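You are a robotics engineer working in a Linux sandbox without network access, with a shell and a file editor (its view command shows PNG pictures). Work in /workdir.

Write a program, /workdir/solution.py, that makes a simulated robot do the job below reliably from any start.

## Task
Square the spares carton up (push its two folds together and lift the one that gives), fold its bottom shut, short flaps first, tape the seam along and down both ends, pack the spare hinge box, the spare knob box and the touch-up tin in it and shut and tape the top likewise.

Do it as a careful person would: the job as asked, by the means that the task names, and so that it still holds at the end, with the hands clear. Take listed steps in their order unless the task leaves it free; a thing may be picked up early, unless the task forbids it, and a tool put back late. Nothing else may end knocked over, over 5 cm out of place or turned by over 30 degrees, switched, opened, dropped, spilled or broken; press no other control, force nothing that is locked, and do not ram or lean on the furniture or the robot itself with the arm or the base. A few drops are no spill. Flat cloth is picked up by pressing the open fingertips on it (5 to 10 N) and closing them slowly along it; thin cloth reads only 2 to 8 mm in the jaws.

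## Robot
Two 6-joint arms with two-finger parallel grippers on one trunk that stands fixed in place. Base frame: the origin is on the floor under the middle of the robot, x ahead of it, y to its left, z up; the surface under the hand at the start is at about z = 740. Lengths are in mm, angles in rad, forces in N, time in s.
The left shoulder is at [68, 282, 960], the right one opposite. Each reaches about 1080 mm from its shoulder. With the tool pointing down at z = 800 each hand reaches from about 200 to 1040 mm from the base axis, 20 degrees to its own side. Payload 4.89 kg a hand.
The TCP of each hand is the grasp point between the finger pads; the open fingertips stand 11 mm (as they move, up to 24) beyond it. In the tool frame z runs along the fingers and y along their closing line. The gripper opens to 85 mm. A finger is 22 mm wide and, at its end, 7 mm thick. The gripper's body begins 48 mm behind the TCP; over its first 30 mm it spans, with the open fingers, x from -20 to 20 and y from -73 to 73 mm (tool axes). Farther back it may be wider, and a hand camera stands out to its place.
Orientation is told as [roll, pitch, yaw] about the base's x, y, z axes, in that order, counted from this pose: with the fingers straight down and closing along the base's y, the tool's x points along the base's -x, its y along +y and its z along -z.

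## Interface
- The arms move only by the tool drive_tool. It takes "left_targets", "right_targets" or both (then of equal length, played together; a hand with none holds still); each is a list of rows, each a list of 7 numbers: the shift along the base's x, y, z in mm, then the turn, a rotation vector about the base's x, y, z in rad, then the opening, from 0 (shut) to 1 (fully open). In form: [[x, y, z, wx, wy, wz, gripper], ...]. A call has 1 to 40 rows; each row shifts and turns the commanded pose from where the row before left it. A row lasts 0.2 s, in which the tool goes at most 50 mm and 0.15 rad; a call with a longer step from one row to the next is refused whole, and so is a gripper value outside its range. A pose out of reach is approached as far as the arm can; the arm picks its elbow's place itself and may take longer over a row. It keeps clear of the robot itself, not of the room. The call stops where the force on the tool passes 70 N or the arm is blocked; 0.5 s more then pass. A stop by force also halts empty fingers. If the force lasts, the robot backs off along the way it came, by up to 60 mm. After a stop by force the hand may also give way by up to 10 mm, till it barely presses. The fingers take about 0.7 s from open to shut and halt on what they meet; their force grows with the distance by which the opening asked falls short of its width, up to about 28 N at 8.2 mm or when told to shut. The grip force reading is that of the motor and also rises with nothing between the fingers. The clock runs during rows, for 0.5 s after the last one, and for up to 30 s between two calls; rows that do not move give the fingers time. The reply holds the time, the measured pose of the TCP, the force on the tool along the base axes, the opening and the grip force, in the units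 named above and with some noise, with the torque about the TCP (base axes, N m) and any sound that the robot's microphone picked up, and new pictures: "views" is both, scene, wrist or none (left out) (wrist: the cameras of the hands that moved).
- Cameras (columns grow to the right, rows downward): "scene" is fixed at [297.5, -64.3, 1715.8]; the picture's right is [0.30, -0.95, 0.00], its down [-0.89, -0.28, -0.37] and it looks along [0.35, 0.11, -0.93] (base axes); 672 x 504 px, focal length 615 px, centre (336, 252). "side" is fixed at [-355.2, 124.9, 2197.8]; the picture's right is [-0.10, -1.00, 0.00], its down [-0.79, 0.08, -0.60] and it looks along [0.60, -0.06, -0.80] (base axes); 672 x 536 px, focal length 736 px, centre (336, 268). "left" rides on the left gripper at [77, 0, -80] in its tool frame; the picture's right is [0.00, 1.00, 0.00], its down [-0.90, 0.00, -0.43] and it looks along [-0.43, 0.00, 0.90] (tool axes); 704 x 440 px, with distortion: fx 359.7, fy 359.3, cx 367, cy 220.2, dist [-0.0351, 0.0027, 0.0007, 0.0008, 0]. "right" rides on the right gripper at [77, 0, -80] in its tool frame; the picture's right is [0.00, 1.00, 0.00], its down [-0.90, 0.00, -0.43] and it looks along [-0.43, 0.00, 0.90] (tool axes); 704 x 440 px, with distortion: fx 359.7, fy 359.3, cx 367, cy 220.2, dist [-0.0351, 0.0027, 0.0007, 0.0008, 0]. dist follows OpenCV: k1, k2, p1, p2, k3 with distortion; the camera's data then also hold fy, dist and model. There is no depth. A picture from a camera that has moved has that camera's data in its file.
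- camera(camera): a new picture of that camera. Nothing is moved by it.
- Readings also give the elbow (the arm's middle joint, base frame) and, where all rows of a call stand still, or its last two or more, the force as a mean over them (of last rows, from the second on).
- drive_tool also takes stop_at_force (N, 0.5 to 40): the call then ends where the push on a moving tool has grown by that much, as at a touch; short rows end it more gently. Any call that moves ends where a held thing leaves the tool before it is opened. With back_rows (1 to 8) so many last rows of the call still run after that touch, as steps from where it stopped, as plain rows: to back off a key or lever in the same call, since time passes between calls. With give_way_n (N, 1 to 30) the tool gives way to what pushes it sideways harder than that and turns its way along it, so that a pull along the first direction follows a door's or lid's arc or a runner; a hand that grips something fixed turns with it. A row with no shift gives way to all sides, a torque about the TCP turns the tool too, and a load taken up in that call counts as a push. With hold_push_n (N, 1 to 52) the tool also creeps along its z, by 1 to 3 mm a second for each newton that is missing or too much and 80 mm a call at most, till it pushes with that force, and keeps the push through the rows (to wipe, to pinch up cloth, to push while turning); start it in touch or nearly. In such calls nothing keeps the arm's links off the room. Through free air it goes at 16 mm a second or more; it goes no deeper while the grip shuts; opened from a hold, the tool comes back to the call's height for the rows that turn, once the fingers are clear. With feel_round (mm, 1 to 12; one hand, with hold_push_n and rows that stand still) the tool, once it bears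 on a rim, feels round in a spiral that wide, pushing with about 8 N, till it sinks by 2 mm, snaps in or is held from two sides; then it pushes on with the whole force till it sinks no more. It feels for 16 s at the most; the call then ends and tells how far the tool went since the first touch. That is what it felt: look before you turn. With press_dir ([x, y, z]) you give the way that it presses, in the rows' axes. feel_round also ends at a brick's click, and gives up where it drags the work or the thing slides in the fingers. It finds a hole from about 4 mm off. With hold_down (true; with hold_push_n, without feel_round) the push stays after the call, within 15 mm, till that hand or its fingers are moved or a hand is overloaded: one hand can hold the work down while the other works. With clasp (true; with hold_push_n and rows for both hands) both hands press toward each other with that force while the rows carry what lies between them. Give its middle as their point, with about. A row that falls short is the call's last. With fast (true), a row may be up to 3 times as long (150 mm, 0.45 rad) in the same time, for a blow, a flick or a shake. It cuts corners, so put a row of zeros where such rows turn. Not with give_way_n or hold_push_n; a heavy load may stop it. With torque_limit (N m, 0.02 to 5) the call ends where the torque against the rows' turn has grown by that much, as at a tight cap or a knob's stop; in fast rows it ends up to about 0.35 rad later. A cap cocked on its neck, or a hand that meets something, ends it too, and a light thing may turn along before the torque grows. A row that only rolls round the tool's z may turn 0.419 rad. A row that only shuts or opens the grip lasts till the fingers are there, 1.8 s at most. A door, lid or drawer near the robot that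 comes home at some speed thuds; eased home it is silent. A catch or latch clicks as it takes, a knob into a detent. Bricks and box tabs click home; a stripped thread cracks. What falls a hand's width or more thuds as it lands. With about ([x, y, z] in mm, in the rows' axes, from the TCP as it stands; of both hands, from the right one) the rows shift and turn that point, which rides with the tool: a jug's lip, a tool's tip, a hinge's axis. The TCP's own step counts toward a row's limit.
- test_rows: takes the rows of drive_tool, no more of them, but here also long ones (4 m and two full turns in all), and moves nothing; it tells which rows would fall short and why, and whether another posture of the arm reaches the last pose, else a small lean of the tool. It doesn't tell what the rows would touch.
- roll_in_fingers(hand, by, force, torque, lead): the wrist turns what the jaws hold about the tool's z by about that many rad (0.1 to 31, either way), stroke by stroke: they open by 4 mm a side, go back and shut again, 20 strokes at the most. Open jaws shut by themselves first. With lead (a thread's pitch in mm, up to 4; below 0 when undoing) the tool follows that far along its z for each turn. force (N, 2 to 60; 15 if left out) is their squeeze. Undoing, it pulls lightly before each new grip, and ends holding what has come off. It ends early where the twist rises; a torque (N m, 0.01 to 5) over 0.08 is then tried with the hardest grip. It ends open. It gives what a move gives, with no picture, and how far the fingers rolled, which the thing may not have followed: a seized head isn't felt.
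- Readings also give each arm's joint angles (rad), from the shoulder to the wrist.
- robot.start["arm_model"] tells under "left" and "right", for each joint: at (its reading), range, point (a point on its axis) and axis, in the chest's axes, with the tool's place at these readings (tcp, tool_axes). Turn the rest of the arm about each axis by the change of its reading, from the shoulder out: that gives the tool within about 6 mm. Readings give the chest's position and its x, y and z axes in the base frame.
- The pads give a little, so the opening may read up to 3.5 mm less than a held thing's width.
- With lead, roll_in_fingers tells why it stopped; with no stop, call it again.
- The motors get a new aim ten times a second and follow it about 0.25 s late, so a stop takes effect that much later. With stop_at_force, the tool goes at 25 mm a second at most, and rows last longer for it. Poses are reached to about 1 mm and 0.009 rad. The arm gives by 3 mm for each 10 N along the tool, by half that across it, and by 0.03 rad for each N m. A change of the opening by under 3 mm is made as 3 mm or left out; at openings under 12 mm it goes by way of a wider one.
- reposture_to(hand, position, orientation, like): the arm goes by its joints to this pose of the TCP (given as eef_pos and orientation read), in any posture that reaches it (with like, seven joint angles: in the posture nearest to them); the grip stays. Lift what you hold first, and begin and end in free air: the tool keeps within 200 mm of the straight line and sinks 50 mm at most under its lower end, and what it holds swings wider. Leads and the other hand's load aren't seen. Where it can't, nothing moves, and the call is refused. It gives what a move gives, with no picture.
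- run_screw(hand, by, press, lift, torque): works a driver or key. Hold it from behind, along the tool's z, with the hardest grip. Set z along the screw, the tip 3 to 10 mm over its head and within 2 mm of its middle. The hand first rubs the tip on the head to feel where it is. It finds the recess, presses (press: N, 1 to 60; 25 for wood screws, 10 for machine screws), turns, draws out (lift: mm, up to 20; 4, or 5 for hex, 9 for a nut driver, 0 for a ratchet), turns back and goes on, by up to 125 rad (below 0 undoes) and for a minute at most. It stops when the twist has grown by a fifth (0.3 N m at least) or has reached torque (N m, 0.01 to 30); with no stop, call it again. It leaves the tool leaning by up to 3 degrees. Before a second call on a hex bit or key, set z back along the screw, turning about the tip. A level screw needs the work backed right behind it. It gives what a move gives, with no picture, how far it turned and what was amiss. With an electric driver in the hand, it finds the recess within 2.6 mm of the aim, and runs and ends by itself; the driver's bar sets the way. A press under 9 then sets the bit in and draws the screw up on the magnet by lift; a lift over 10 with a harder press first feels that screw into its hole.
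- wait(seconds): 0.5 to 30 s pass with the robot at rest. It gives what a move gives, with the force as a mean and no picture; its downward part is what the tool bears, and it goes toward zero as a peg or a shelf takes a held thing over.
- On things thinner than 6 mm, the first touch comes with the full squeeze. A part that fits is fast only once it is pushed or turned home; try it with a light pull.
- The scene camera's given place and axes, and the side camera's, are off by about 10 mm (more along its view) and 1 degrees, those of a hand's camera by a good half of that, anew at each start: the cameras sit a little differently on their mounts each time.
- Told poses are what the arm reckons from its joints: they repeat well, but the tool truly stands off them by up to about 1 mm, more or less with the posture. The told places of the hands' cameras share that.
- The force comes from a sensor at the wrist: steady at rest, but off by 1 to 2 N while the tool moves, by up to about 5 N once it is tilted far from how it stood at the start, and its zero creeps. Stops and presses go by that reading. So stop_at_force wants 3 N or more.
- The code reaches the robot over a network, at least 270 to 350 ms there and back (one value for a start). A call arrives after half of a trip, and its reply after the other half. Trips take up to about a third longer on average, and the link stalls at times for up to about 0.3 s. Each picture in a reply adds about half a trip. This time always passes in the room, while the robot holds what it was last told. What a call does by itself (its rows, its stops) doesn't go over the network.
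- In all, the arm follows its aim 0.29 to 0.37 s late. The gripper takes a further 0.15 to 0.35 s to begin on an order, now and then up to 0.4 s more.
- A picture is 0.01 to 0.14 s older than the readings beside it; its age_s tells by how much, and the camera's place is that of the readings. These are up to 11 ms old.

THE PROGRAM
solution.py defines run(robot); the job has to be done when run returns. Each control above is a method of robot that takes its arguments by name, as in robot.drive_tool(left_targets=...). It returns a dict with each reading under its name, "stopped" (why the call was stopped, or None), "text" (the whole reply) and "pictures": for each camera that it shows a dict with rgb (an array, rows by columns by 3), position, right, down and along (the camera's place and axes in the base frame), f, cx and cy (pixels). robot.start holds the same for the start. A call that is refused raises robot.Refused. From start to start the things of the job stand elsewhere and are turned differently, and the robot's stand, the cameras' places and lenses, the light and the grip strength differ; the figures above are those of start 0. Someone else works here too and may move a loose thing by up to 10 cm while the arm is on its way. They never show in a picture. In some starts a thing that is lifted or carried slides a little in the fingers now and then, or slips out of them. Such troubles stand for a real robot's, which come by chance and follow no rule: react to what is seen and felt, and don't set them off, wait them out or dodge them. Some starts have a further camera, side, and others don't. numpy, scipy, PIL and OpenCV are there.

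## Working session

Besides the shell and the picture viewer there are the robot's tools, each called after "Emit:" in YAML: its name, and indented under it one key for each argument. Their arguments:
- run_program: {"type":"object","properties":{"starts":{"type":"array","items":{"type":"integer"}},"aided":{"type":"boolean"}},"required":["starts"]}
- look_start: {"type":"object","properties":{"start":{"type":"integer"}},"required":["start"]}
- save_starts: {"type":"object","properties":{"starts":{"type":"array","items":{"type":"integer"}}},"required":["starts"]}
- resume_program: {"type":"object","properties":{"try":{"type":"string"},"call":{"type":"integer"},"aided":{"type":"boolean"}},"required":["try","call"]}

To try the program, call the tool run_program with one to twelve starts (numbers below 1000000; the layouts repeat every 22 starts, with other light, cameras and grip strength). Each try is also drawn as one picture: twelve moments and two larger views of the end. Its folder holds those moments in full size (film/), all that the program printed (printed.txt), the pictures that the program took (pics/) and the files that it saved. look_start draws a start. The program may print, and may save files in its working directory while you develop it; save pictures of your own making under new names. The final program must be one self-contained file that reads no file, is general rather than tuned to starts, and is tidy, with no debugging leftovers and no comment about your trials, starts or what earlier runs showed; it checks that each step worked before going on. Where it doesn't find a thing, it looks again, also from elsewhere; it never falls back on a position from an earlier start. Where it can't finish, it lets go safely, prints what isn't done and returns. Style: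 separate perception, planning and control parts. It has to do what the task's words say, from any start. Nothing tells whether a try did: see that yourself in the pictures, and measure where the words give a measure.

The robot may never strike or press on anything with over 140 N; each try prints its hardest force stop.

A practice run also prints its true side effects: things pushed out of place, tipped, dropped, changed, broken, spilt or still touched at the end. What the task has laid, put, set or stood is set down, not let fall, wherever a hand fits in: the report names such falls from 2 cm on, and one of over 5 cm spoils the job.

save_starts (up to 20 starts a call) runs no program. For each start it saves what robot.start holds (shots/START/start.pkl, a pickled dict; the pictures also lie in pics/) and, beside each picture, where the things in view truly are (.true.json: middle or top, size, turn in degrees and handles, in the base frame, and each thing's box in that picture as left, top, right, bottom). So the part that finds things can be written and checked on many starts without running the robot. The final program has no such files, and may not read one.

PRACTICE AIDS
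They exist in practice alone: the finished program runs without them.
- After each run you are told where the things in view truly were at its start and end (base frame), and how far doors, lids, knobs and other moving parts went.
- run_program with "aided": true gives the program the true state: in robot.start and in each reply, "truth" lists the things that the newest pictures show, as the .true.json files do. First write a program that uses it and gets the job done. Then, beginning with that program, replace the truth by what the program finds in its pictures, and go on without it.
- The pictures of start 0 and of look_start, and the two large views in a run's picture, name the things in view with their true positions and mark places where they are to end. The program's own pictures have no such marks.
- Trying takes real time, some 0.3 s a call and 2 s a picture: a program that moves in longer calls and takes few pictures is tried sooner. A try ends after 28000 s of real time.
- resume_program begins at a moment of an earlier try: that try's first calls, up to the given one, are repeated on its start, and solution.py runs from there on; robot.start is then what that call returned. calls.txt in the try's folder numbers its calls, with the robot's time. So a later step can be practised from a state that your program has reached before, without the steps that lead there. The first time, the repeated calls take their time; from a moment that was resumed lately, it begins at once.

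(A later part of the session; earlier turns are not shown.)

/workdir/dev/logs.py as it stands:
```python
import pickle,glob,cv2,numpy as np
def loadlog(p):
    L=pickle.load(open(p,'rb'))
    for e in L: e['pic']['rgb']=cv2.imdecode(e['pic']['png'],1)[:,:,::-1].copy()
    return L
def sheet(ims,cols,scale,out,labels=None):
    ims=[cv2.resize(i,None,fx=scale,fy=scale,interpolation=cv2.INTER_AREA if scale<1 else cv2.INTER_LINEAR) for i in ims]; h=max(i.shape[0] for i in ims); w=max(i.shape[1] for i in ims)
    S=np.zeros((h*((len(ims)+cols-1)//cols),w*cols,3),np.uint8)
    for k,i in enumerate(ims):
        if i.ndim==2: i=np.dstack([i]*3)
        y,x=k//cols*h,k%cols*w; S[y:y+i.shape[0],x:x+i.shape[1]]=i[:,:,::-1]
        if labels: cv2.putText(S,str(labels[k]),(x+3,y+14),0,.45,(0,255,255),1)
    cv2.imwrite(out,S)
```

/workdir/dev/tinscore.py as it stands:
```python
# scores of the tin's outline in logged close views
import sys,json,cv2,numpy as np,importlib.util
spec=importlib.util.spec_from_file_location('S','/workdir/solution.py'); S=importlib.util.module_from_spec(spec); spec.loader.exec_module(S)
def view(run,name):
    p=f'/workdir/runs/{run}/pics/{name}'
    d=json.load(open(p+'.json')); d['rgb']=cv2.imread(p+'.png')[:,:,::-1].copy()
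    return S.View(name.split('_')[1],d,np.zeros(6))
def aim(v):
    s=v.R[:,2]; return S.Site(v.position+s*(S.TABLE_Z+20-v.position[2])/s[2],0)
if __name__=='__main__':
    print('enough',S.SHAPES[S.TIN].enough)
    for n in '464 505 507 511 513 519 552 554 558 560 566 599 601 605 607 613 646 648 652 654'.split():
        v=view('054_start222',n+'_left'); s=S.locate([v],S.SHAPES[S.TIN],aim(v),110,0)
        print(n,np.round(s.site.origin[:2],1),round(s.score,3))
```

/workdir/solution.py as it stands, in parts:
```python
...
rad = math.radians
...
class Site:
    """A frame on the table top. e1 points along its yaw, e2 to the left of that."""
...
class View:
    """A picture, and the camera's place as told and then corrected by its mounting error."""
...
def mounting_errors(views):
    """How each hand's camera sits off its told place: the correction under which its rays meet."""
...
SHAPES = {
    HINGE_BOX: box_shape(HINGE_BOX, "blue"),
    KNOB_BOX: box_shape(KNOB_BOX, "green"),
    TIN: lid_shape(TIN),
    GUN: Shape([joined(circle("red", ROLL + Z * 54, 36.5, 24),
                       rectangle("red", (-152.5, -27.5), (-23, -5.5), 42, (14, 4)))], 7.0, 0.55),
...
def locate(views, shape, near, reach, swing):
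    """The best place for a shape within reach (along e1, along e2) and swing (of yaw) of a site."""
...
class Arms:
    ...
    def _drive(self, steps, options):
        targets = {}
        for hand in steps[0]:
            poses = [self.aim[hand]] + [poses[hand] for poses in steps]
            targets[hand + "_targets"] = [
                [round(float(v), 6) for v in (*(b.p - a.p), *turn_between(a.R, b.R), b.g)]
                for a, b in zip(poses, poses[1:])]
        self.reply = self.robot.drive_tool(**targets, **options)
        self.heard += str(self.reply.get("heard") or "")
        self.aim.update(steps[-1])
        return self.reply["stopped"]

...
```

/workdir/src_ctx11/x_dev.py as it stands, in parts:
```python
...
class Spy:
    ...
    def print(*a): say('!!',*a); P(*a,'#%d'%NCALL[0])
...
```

View /workdir/v/a.png

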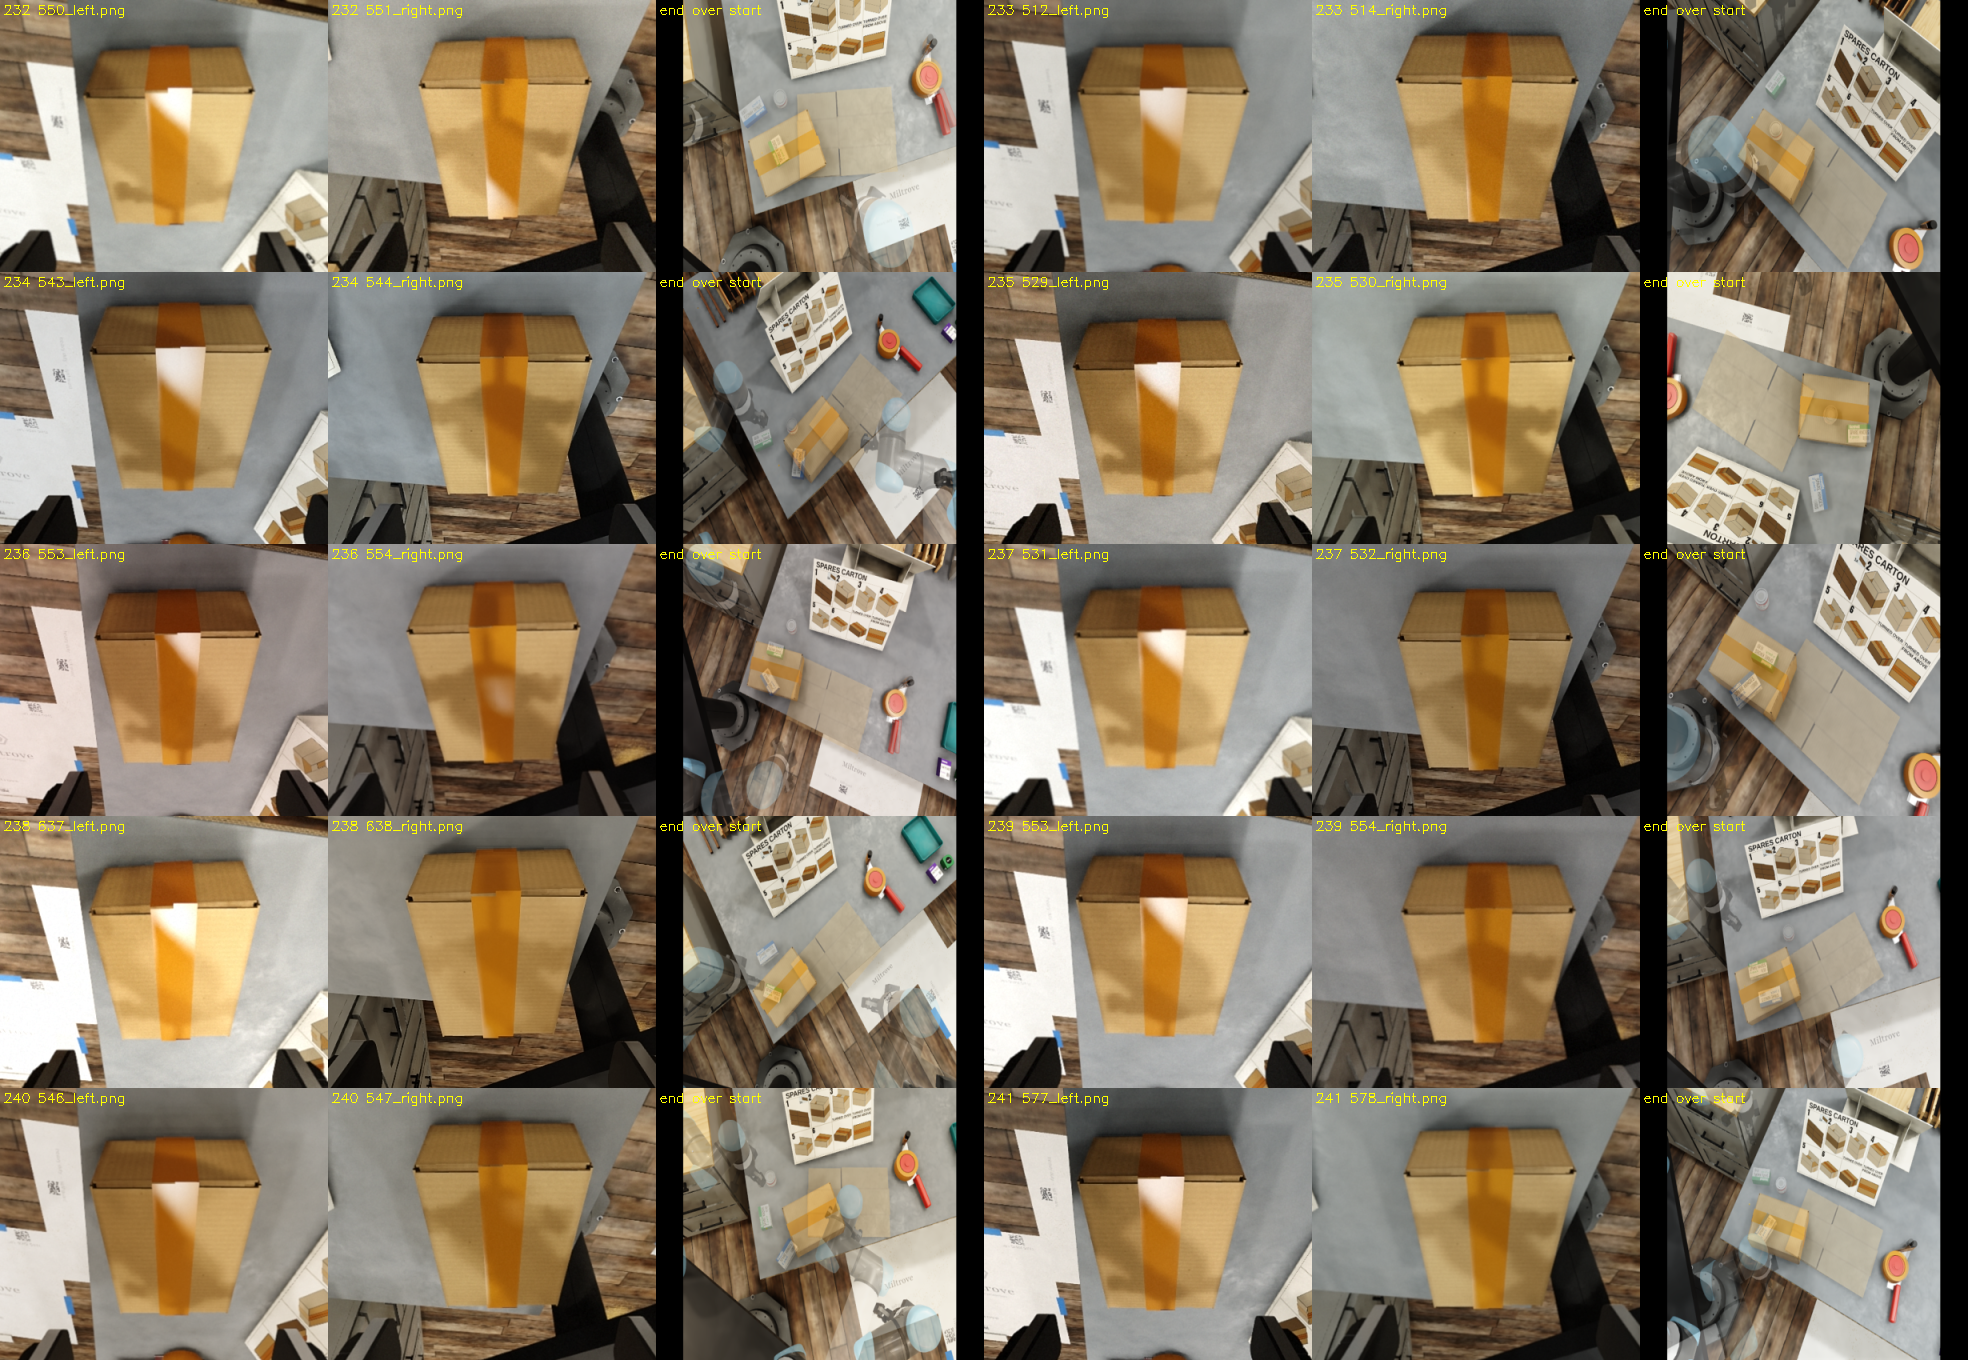

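View /workdir/v/bottoms.png

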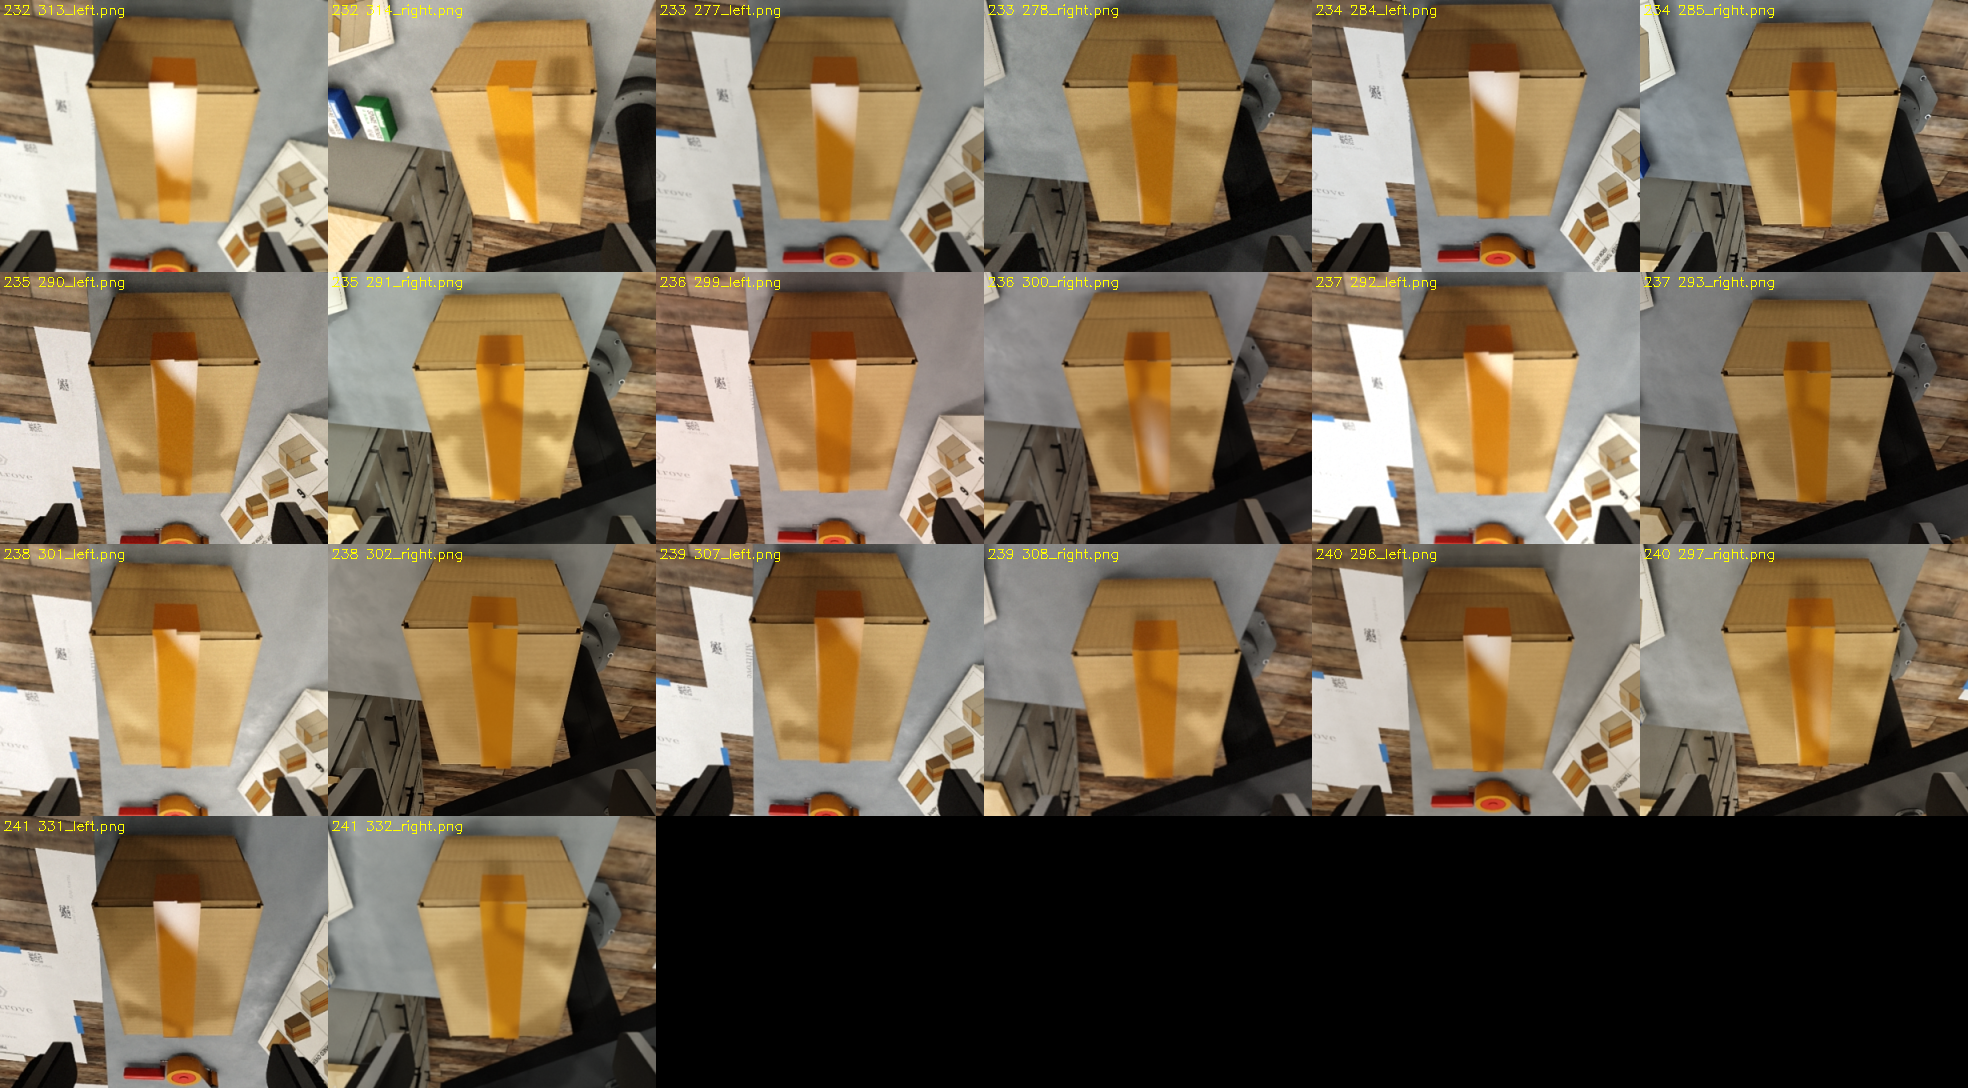

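View /workdir/runs/058_start241/film.png

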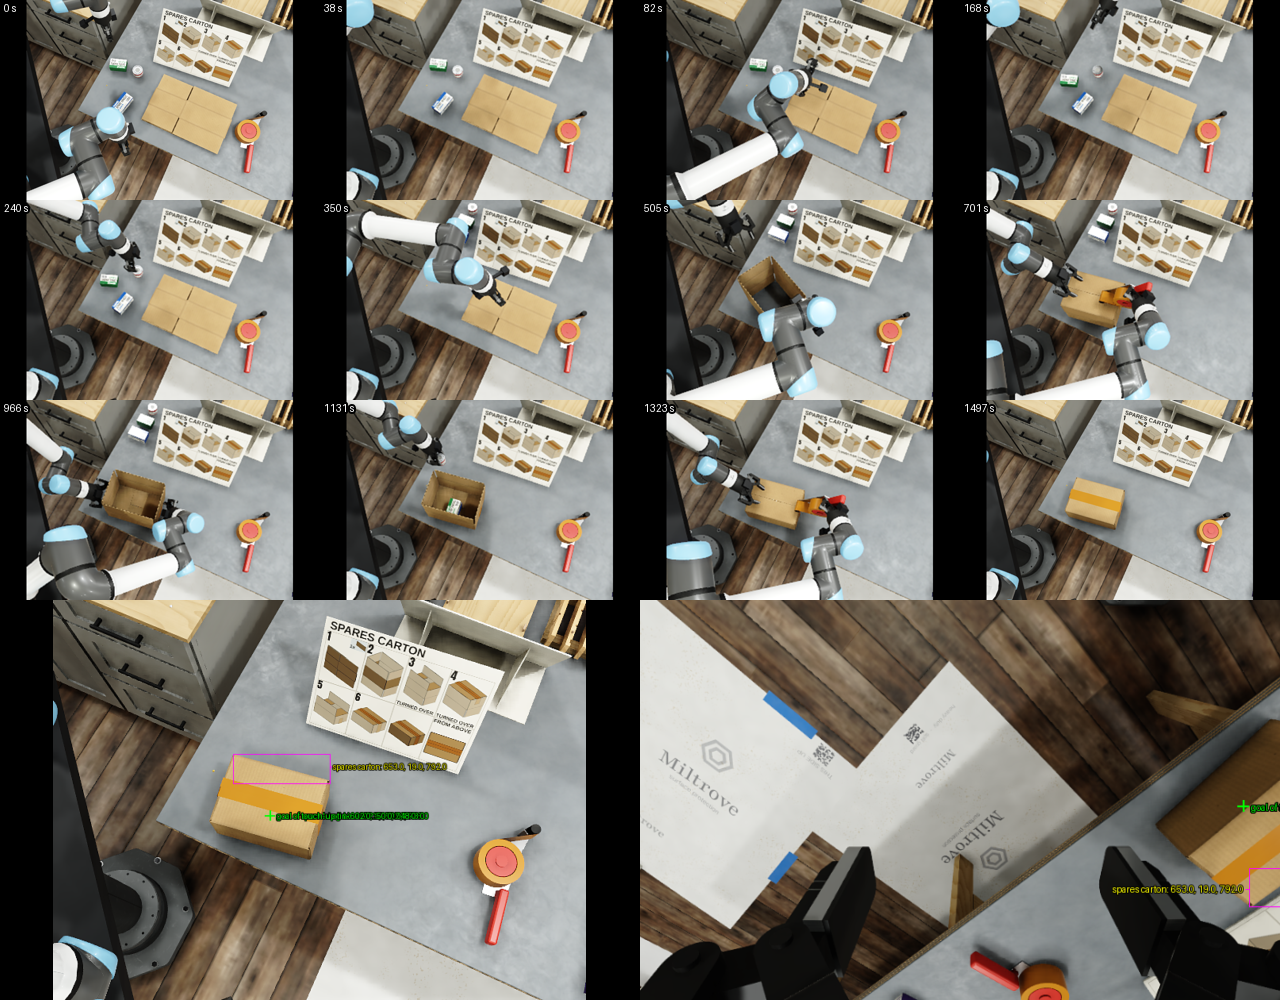

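```bash
cd /workdir && grep -n "met something on its way in\"" -B12 -A3 solution.py; grep -n "^def slide_flat" -A32 solution.py; grep -n "^def square_up" -A48 solution.py; ls runs/058_start241/pics/*.png | xargs -n1 basename | sort -n | awk -F_ '$1>100 && $1<215' | tr '\n' ' '; echo; sed -n 105,160p runs/058_start241/calls.txt | tr '\n' ';' | sed 's/drive_tool/d/g;s/camera/C/g'; echo; grep -l "on its way in" runs/05*/printed.txt runs/04*/printed.txt
```

```text
1872-def feel_forces(arms):
1873-    return {hand: arms.force(hand) for hand in HANDS}
1874-
1875-
1876-def pinch_force(arms, site, free):
1877-    """How hard the hands push toward each other along the carton."""
1878-    return np.mean([sign * (arms.force(hand) - free[hand]) @ site.e1 for hand, sign in ENDS])
1879-
1880-
1881-def come_in(arms, poses):
1882-    """The last stretch toward a thing, on which nothing should be touched."""
1883-    if arms.move(poses, step=10, touch=6, settle=2):
1884:        raise Trouble("a hand met something on its way in")
1885-
1886-
1887-def flank_folds(arms, flat, right_lean=rad(1)):
1892:def slide_flat(arms, flat, site):
1893-    """Takes the flat carton between the hands by its two folds and slides it to the site."""
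1894-    leans = [rad(lean) for lean in range(1, -40, -4)
1895-             if reaches("right", *(fold_poses(flat, 12, height, rad(lean))["right"] for height in (0, 40)), margin=0.3)]
1896-    if not leans:
1897-        raise Trouble("the carton's far fold is out of reach")
1898-    flank_folds(arms, flat, leans[0])
1899-    arms.move(fold_poses(flat, -1, 0, leans[0]), step=4, settle=1)
1900-    arms.move([fold_poses(flat.towards(site, k / 8), -1, 0, leans[0]) for k in range(1, 9)], step=15)
1901-    arms.move([fold_poses(site, 10, 0, leans[0]), fold_poses(site, 10, 60, leans[0])], step=10)
1902-
1903-
1904-def square_up(arms, site):
1905-    """Pushes the folds together and lifts the one that gives, past square so that it stays near it."""
1906-    flank_folds(arms, site)
1907-    free, squeeze = feel_forces(arms), 1.0
1908-    arms.move(fold_poses(site, -squeeze), step=3, settle=2)
1909-    for lift in range(2, 16, 2):
1910-        if pinch_force(arms, site, free) < 24:
1911-            squeeze += 1.2
1912-        poses = fold_poses(site, -squeeze)
1913-        arms.move({"left": poses["left"], "right": poses["right"].moved(Z * lift)}, step=1, settle=2)
1914-    if pinch_force(arms, site, free) < 4:
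1915-        arms.move(fold_poses(site, 10, 14), step=5)
1916-        raise Trouble("the folds were not between the hands")
1917-    arms.move([opening_poses(site, 12, 3), opening_poses(site, 20, 1)]
1918-              + [opening_poses(site, angle) for angle in range(30, 101, 10)], step=10)
1919-    left = arms.aim["left"]
1920-    arms.move([{"left": left.moved(-site.e1 * 25 + Z * 8)}, {"left": left.moved(-site.e1 * 100 + Z * 100)}], step=25)
1921-    arms.move([{"right": opening_poses(site, angle)["right"]} for angle in (110, 120, 130)], step=10, touch=12)
1922-    arms.move([{"right": opening_poses(site, angle, ease=np.interp(angle, [50, 130], [6, 0]))["right"]}
1923-               for angle in range(120, 39, -10)], step=15)
1924-    arms.shift("right", site.e1 * 40 + Z * 60)
1904:def square_up(arms, site):
1905-    """Pushes the folds together and lifts the one that gives, past square so that it stays near it."""
1906-    flank_folds(arms, site)
1907-    free, squeeze = feel_forces(arms), 1.0
1908-    arms.move(fold_poses(site, -squeeze), step=3, settle=2)
1909-    for lift in range(2, 16, 2):
1910-        if pinch_force(arms, site, free) < 24:
1911-            squeeze += 1.2
1912-        poses = fold_poses(site, -squeeze)
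1913-        arms.move({"left": poses["left"], "right": poses["right"].moved(Z * lift)}, step=1, settle=2)
1914-    if pinch_force(arms, site, free) < 4:
1915-        arms.move(fold_poses(site, 10, 14), step=5)
1916-        raise Trouble("the folds were not between the hands")
1917-    arms.move([opening_poses(site, 12, 3), opening_poses(site, 20, 1)]
1918-              + [opening_poses(site, angle) for angle in range(30, 101, 10)], step=10)
1919-    left = arms.aim["left"]
1920-    arms.move([{"left": left.moved(-site.e1 * 25 + Z * 8)}, {"left": left.moved(-site.e1 * 100 + Z * 100)}], step=25)
1921-    arms.move([{"right": opening_poses(site, angle)["right"]} for angle in (110, 120, 130)], step=10, touch=12)
1922-    arms.move([{"right": opening_poses(site, angle, ease=np.interp(angle, [50, 130], [6, 0]))["right"]}
1923-               for angle in range(120, 39, -10)], step=15)
1924-    arms.shift("right", site.e1 * 40 + Z * 60)
1925-
1926-
1927-def clasp(arms, site, form, swing):
1928-    """Clasps the carton by its end walls, which squares it; returns how far the hands are told to go into them."""
1929-    gaps = (15.0, 15.0 + 1.2 * form.middle / math.tan(rad(form.skew)))
1930-    arms.travel(clasp_poses(site, form.middle, swing, gaps, 40))
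1931-    come_in(arms, clasp_poses(site, form.middle, swing, gaps))
1932-    free = feel_forces(arms)
1933-    arms.move(clasp_poses(site, form.middle, swing, (6, 6)), step=10)
1934-    for depth in np.arange(2.0, 8.0):
1935-        arms.move(clasp_poses(site, form.middle, swing, (-depth, -depth)), step=3, settle=2)
1936-        if pinch_force(arms, site, free) > 8:
1937-            return depth
1938-    arms.move(clasp_poses(site, form.middle, swing, gaps), step=10)
1939-    raise Trouble("the carton was not between the hands")
1940-
1941-
1942-def set_carton_down(arms, site, height, swing, depth):
1943-    arms.move(clasp_poses(site, height + 8, swing, (-depth, -depth)), step=10, settle=2)
1944-    landed = arms.move(clasp_poses(site, height - 12, swing, (-depth, -depth)), step=2, touch=5)
1945-    height = arms.pose("left").p[2] - clasp_poses(site, 0, swing)["left"].p[2]
1946-    arms.move(clasp_poses(site, height, swing, (15, 15)), step=4)
1947-    arms.move(clasp_poses(site, height, swing, (15, 15), 70), step=25)
1948-
1949-
1950-def quarter_turn(arms, start, site, before, after):
1951-    """Rolls the carton away from the robot onto its next face, and sets it down at the site."""
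1952-    first, last = CLASP_SWING
107_left.png 110_left.png 122_left.png 125_left.png 137_left.png 140_left.png 148_left.png 157_left.png 176_left.png 177_right.png 192_left.png 193_right.png 206_left.png 207_right.png 
105 331.3 s d;106 335.7 s d;107 338.0 s d;108 340.4 s d;109 340.8 s C;110 349.9 s d;111 350.3 s C;112 357.9 s d;113 359.5 s d;114 363.4 s d;115 366.1 s d;116 373.7 s d;117 378.6 s d;118 379.0 s C;119 386.5 s d;120 389.7 s d;121 391.8 s d;122 398.0 s d;123 400.6 s d;124 406.5 s d;125 412.4 s d;126 412.9 s C;127 419.6 s d;128 422.7 s d;129 425.5 s d;130 427.6 s d;131 429.7 s d;132 431.8 s d;133 433.9 s d;134 435.9 s d;135 438.0 s d;136 440.1 s d;137 448.5 s d;138 451.0 s d;139 455.7 s d;140 461.4 s d;141 462.9 s d;142 465.4 s d;143 465.8 s C;144 466.5 s C;145 478.7 s d;146 481.8 s d;147 484.1 s d;148 486.1 s d;149 487.8 s d;150 489.6 s d;151 494.7 s d;152 496.4 s d;153 498.5 s d;154 500.4 s d;155 502.1 s d;156 504.9 s d;157 505.3 s C;158 506.0 s C;159 511.3 s d;160 514.4 s d;
runs/051_start209/printed.txt
runs/052_start219/printed.txt
runs/058_start241/printed.txt
runs/042_start44/printed.txt
runs/044_start3/printed.txt
runs/044_start44/printed.txt
runs/044_start65/printed.txt
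runs/047_start104/printed.txt
```

```bash
cd /workdir && sed -n 1887,1891p solution.py; grep -n "^def fold_poses" -A16 solution.py; python3 - <<'E'
import sys,glob; sys.path.insert(0,'/workdir/dev')
from tinscore import *
exec(open('/workdir/dev/logs.py').read())
ims=[];lab=[]
for run in ('058_start241','052_start219'):
    names=sorted([p.split('/')[-1][:-5] for p in glob.glob(f'/workdir/runs/{run}/pics/*.json')],key=lambda n:int(n.split('_')[0]))
    hands=[n for n in names if int(n.split('_')[0])>0 and n.split('_')[1] in S.HANDS]
    first=next(i for i,n in enumerate(hands) if n.endswith('right') and int(n.split('_')[0])>25)
    last=next(i for i in range(first,len(hands)) if hands[i].endswith('left'))
    err=S.mounting_errors([view(run,n) for n in hands[1:last]])
    nxt=next(i for i in range(last,len(hands)) if hands[i].endswith('right'))
    for n in hands[nxt-4:nxt-1]:
        v=view(run,n); v=S.View('left',v.picture,err['left']); a=aim(v); a=S.Site(a.origin,S.rad(-45))
        s=S.locate([v],S.SHAPES[S.CARTON],a,250,S.rad(70)); print(run,n,np.round(s.site.origin[:2],1),round(np.degrees(s.site.yaw),1),round(s.score,2)); ims.append(v.rgb); lab.append(run[-3:]+' '+n)
sheet(ims,3,0.7,'/workdir/v/flat241.png',lab)
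E
```

```text
def flank_folds(arms, flat, right_lean=rad(1)):
    arms.travel(fold_poses(flat, 12, 40, right_lean))
    come_in(arms, fold_poses(flat, 12, 0, right_lean))


1152:def fold_poses(flat, gap=0.0, height=0.0, right_lean=rad(1)):
1153-    """The fingers' flanks beside the two folds of the flat carton."""
1154-    reach = {"left": LENGTH / 2, "right": LENGTH / 2 + WIDTH - 10 * math.tan(right_lean - rad(1))}
1155-    poses = {}
1156-    for hand, sign in ENDS:
1157-        R = leaning(flat.e1 * sign, right_lean if hand == "right" else rad(1))
1158-        tip = flat.at(sign * (reach[hand] + gap), 0, 2 + height)
1159-        poses[hand] = Pose(tip - R[:, 2] * 23 + R[:, 0] * 11, R, 0.4)
1160-    return poses
1161-
1162-
1163-def opening_poses(site, angle, squeeze=0.0, ease=0.0):
1164-    """The right hand behind the rising fold and the left at the other, with the end walls at this many degrees."""
1165-    flat = fold_poses(site)
1166-    fold = site.at(LENGTH / 2 + WIDTH * math.cos(rad(angle)), 0, 4 + WIDTH * math.sin(rad(angle)))
1167-    R = turn(site.e2, -rad(np.interp(angle, [25, 90, 150], [0, 42, 55]))) @ flat["right"].R
1168-    aside, overlap = np.interp(angle, [6, 45], [11.5, 14]), np.interp(angle, [6, 45], [14, 10])
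058_start241 140_left [ 779.9 -108.7] -45.5 0.72
058_start241 148_left [ 780.3 -109.2] -45.4 0.72
058_start241 157_left [605.8 -48.5] -72.0 0.73
052_start219 100_left [ 781.  -107.5] -45.5 0.69
052_start219 109_left [ 781.2 -107.6] -45.5 0.69
052_start219 119_left [601.  -46.7] -72.2 0.68
```

View /workdir/v/flat241.png

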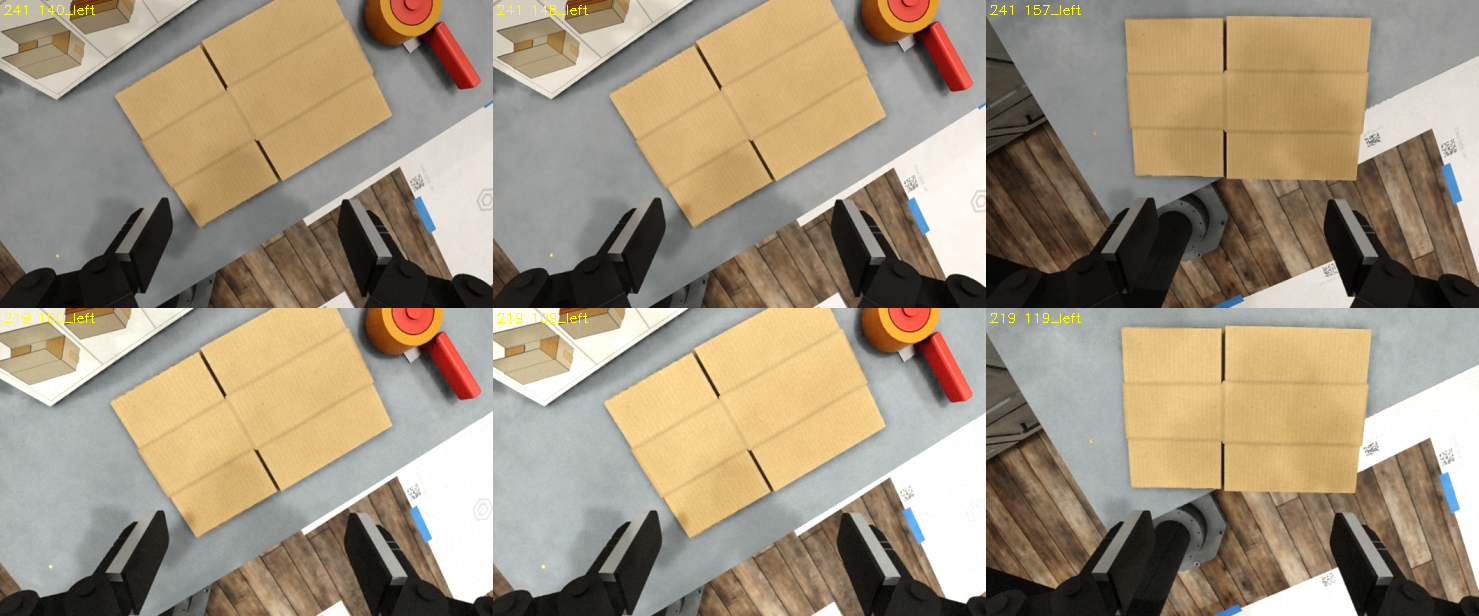

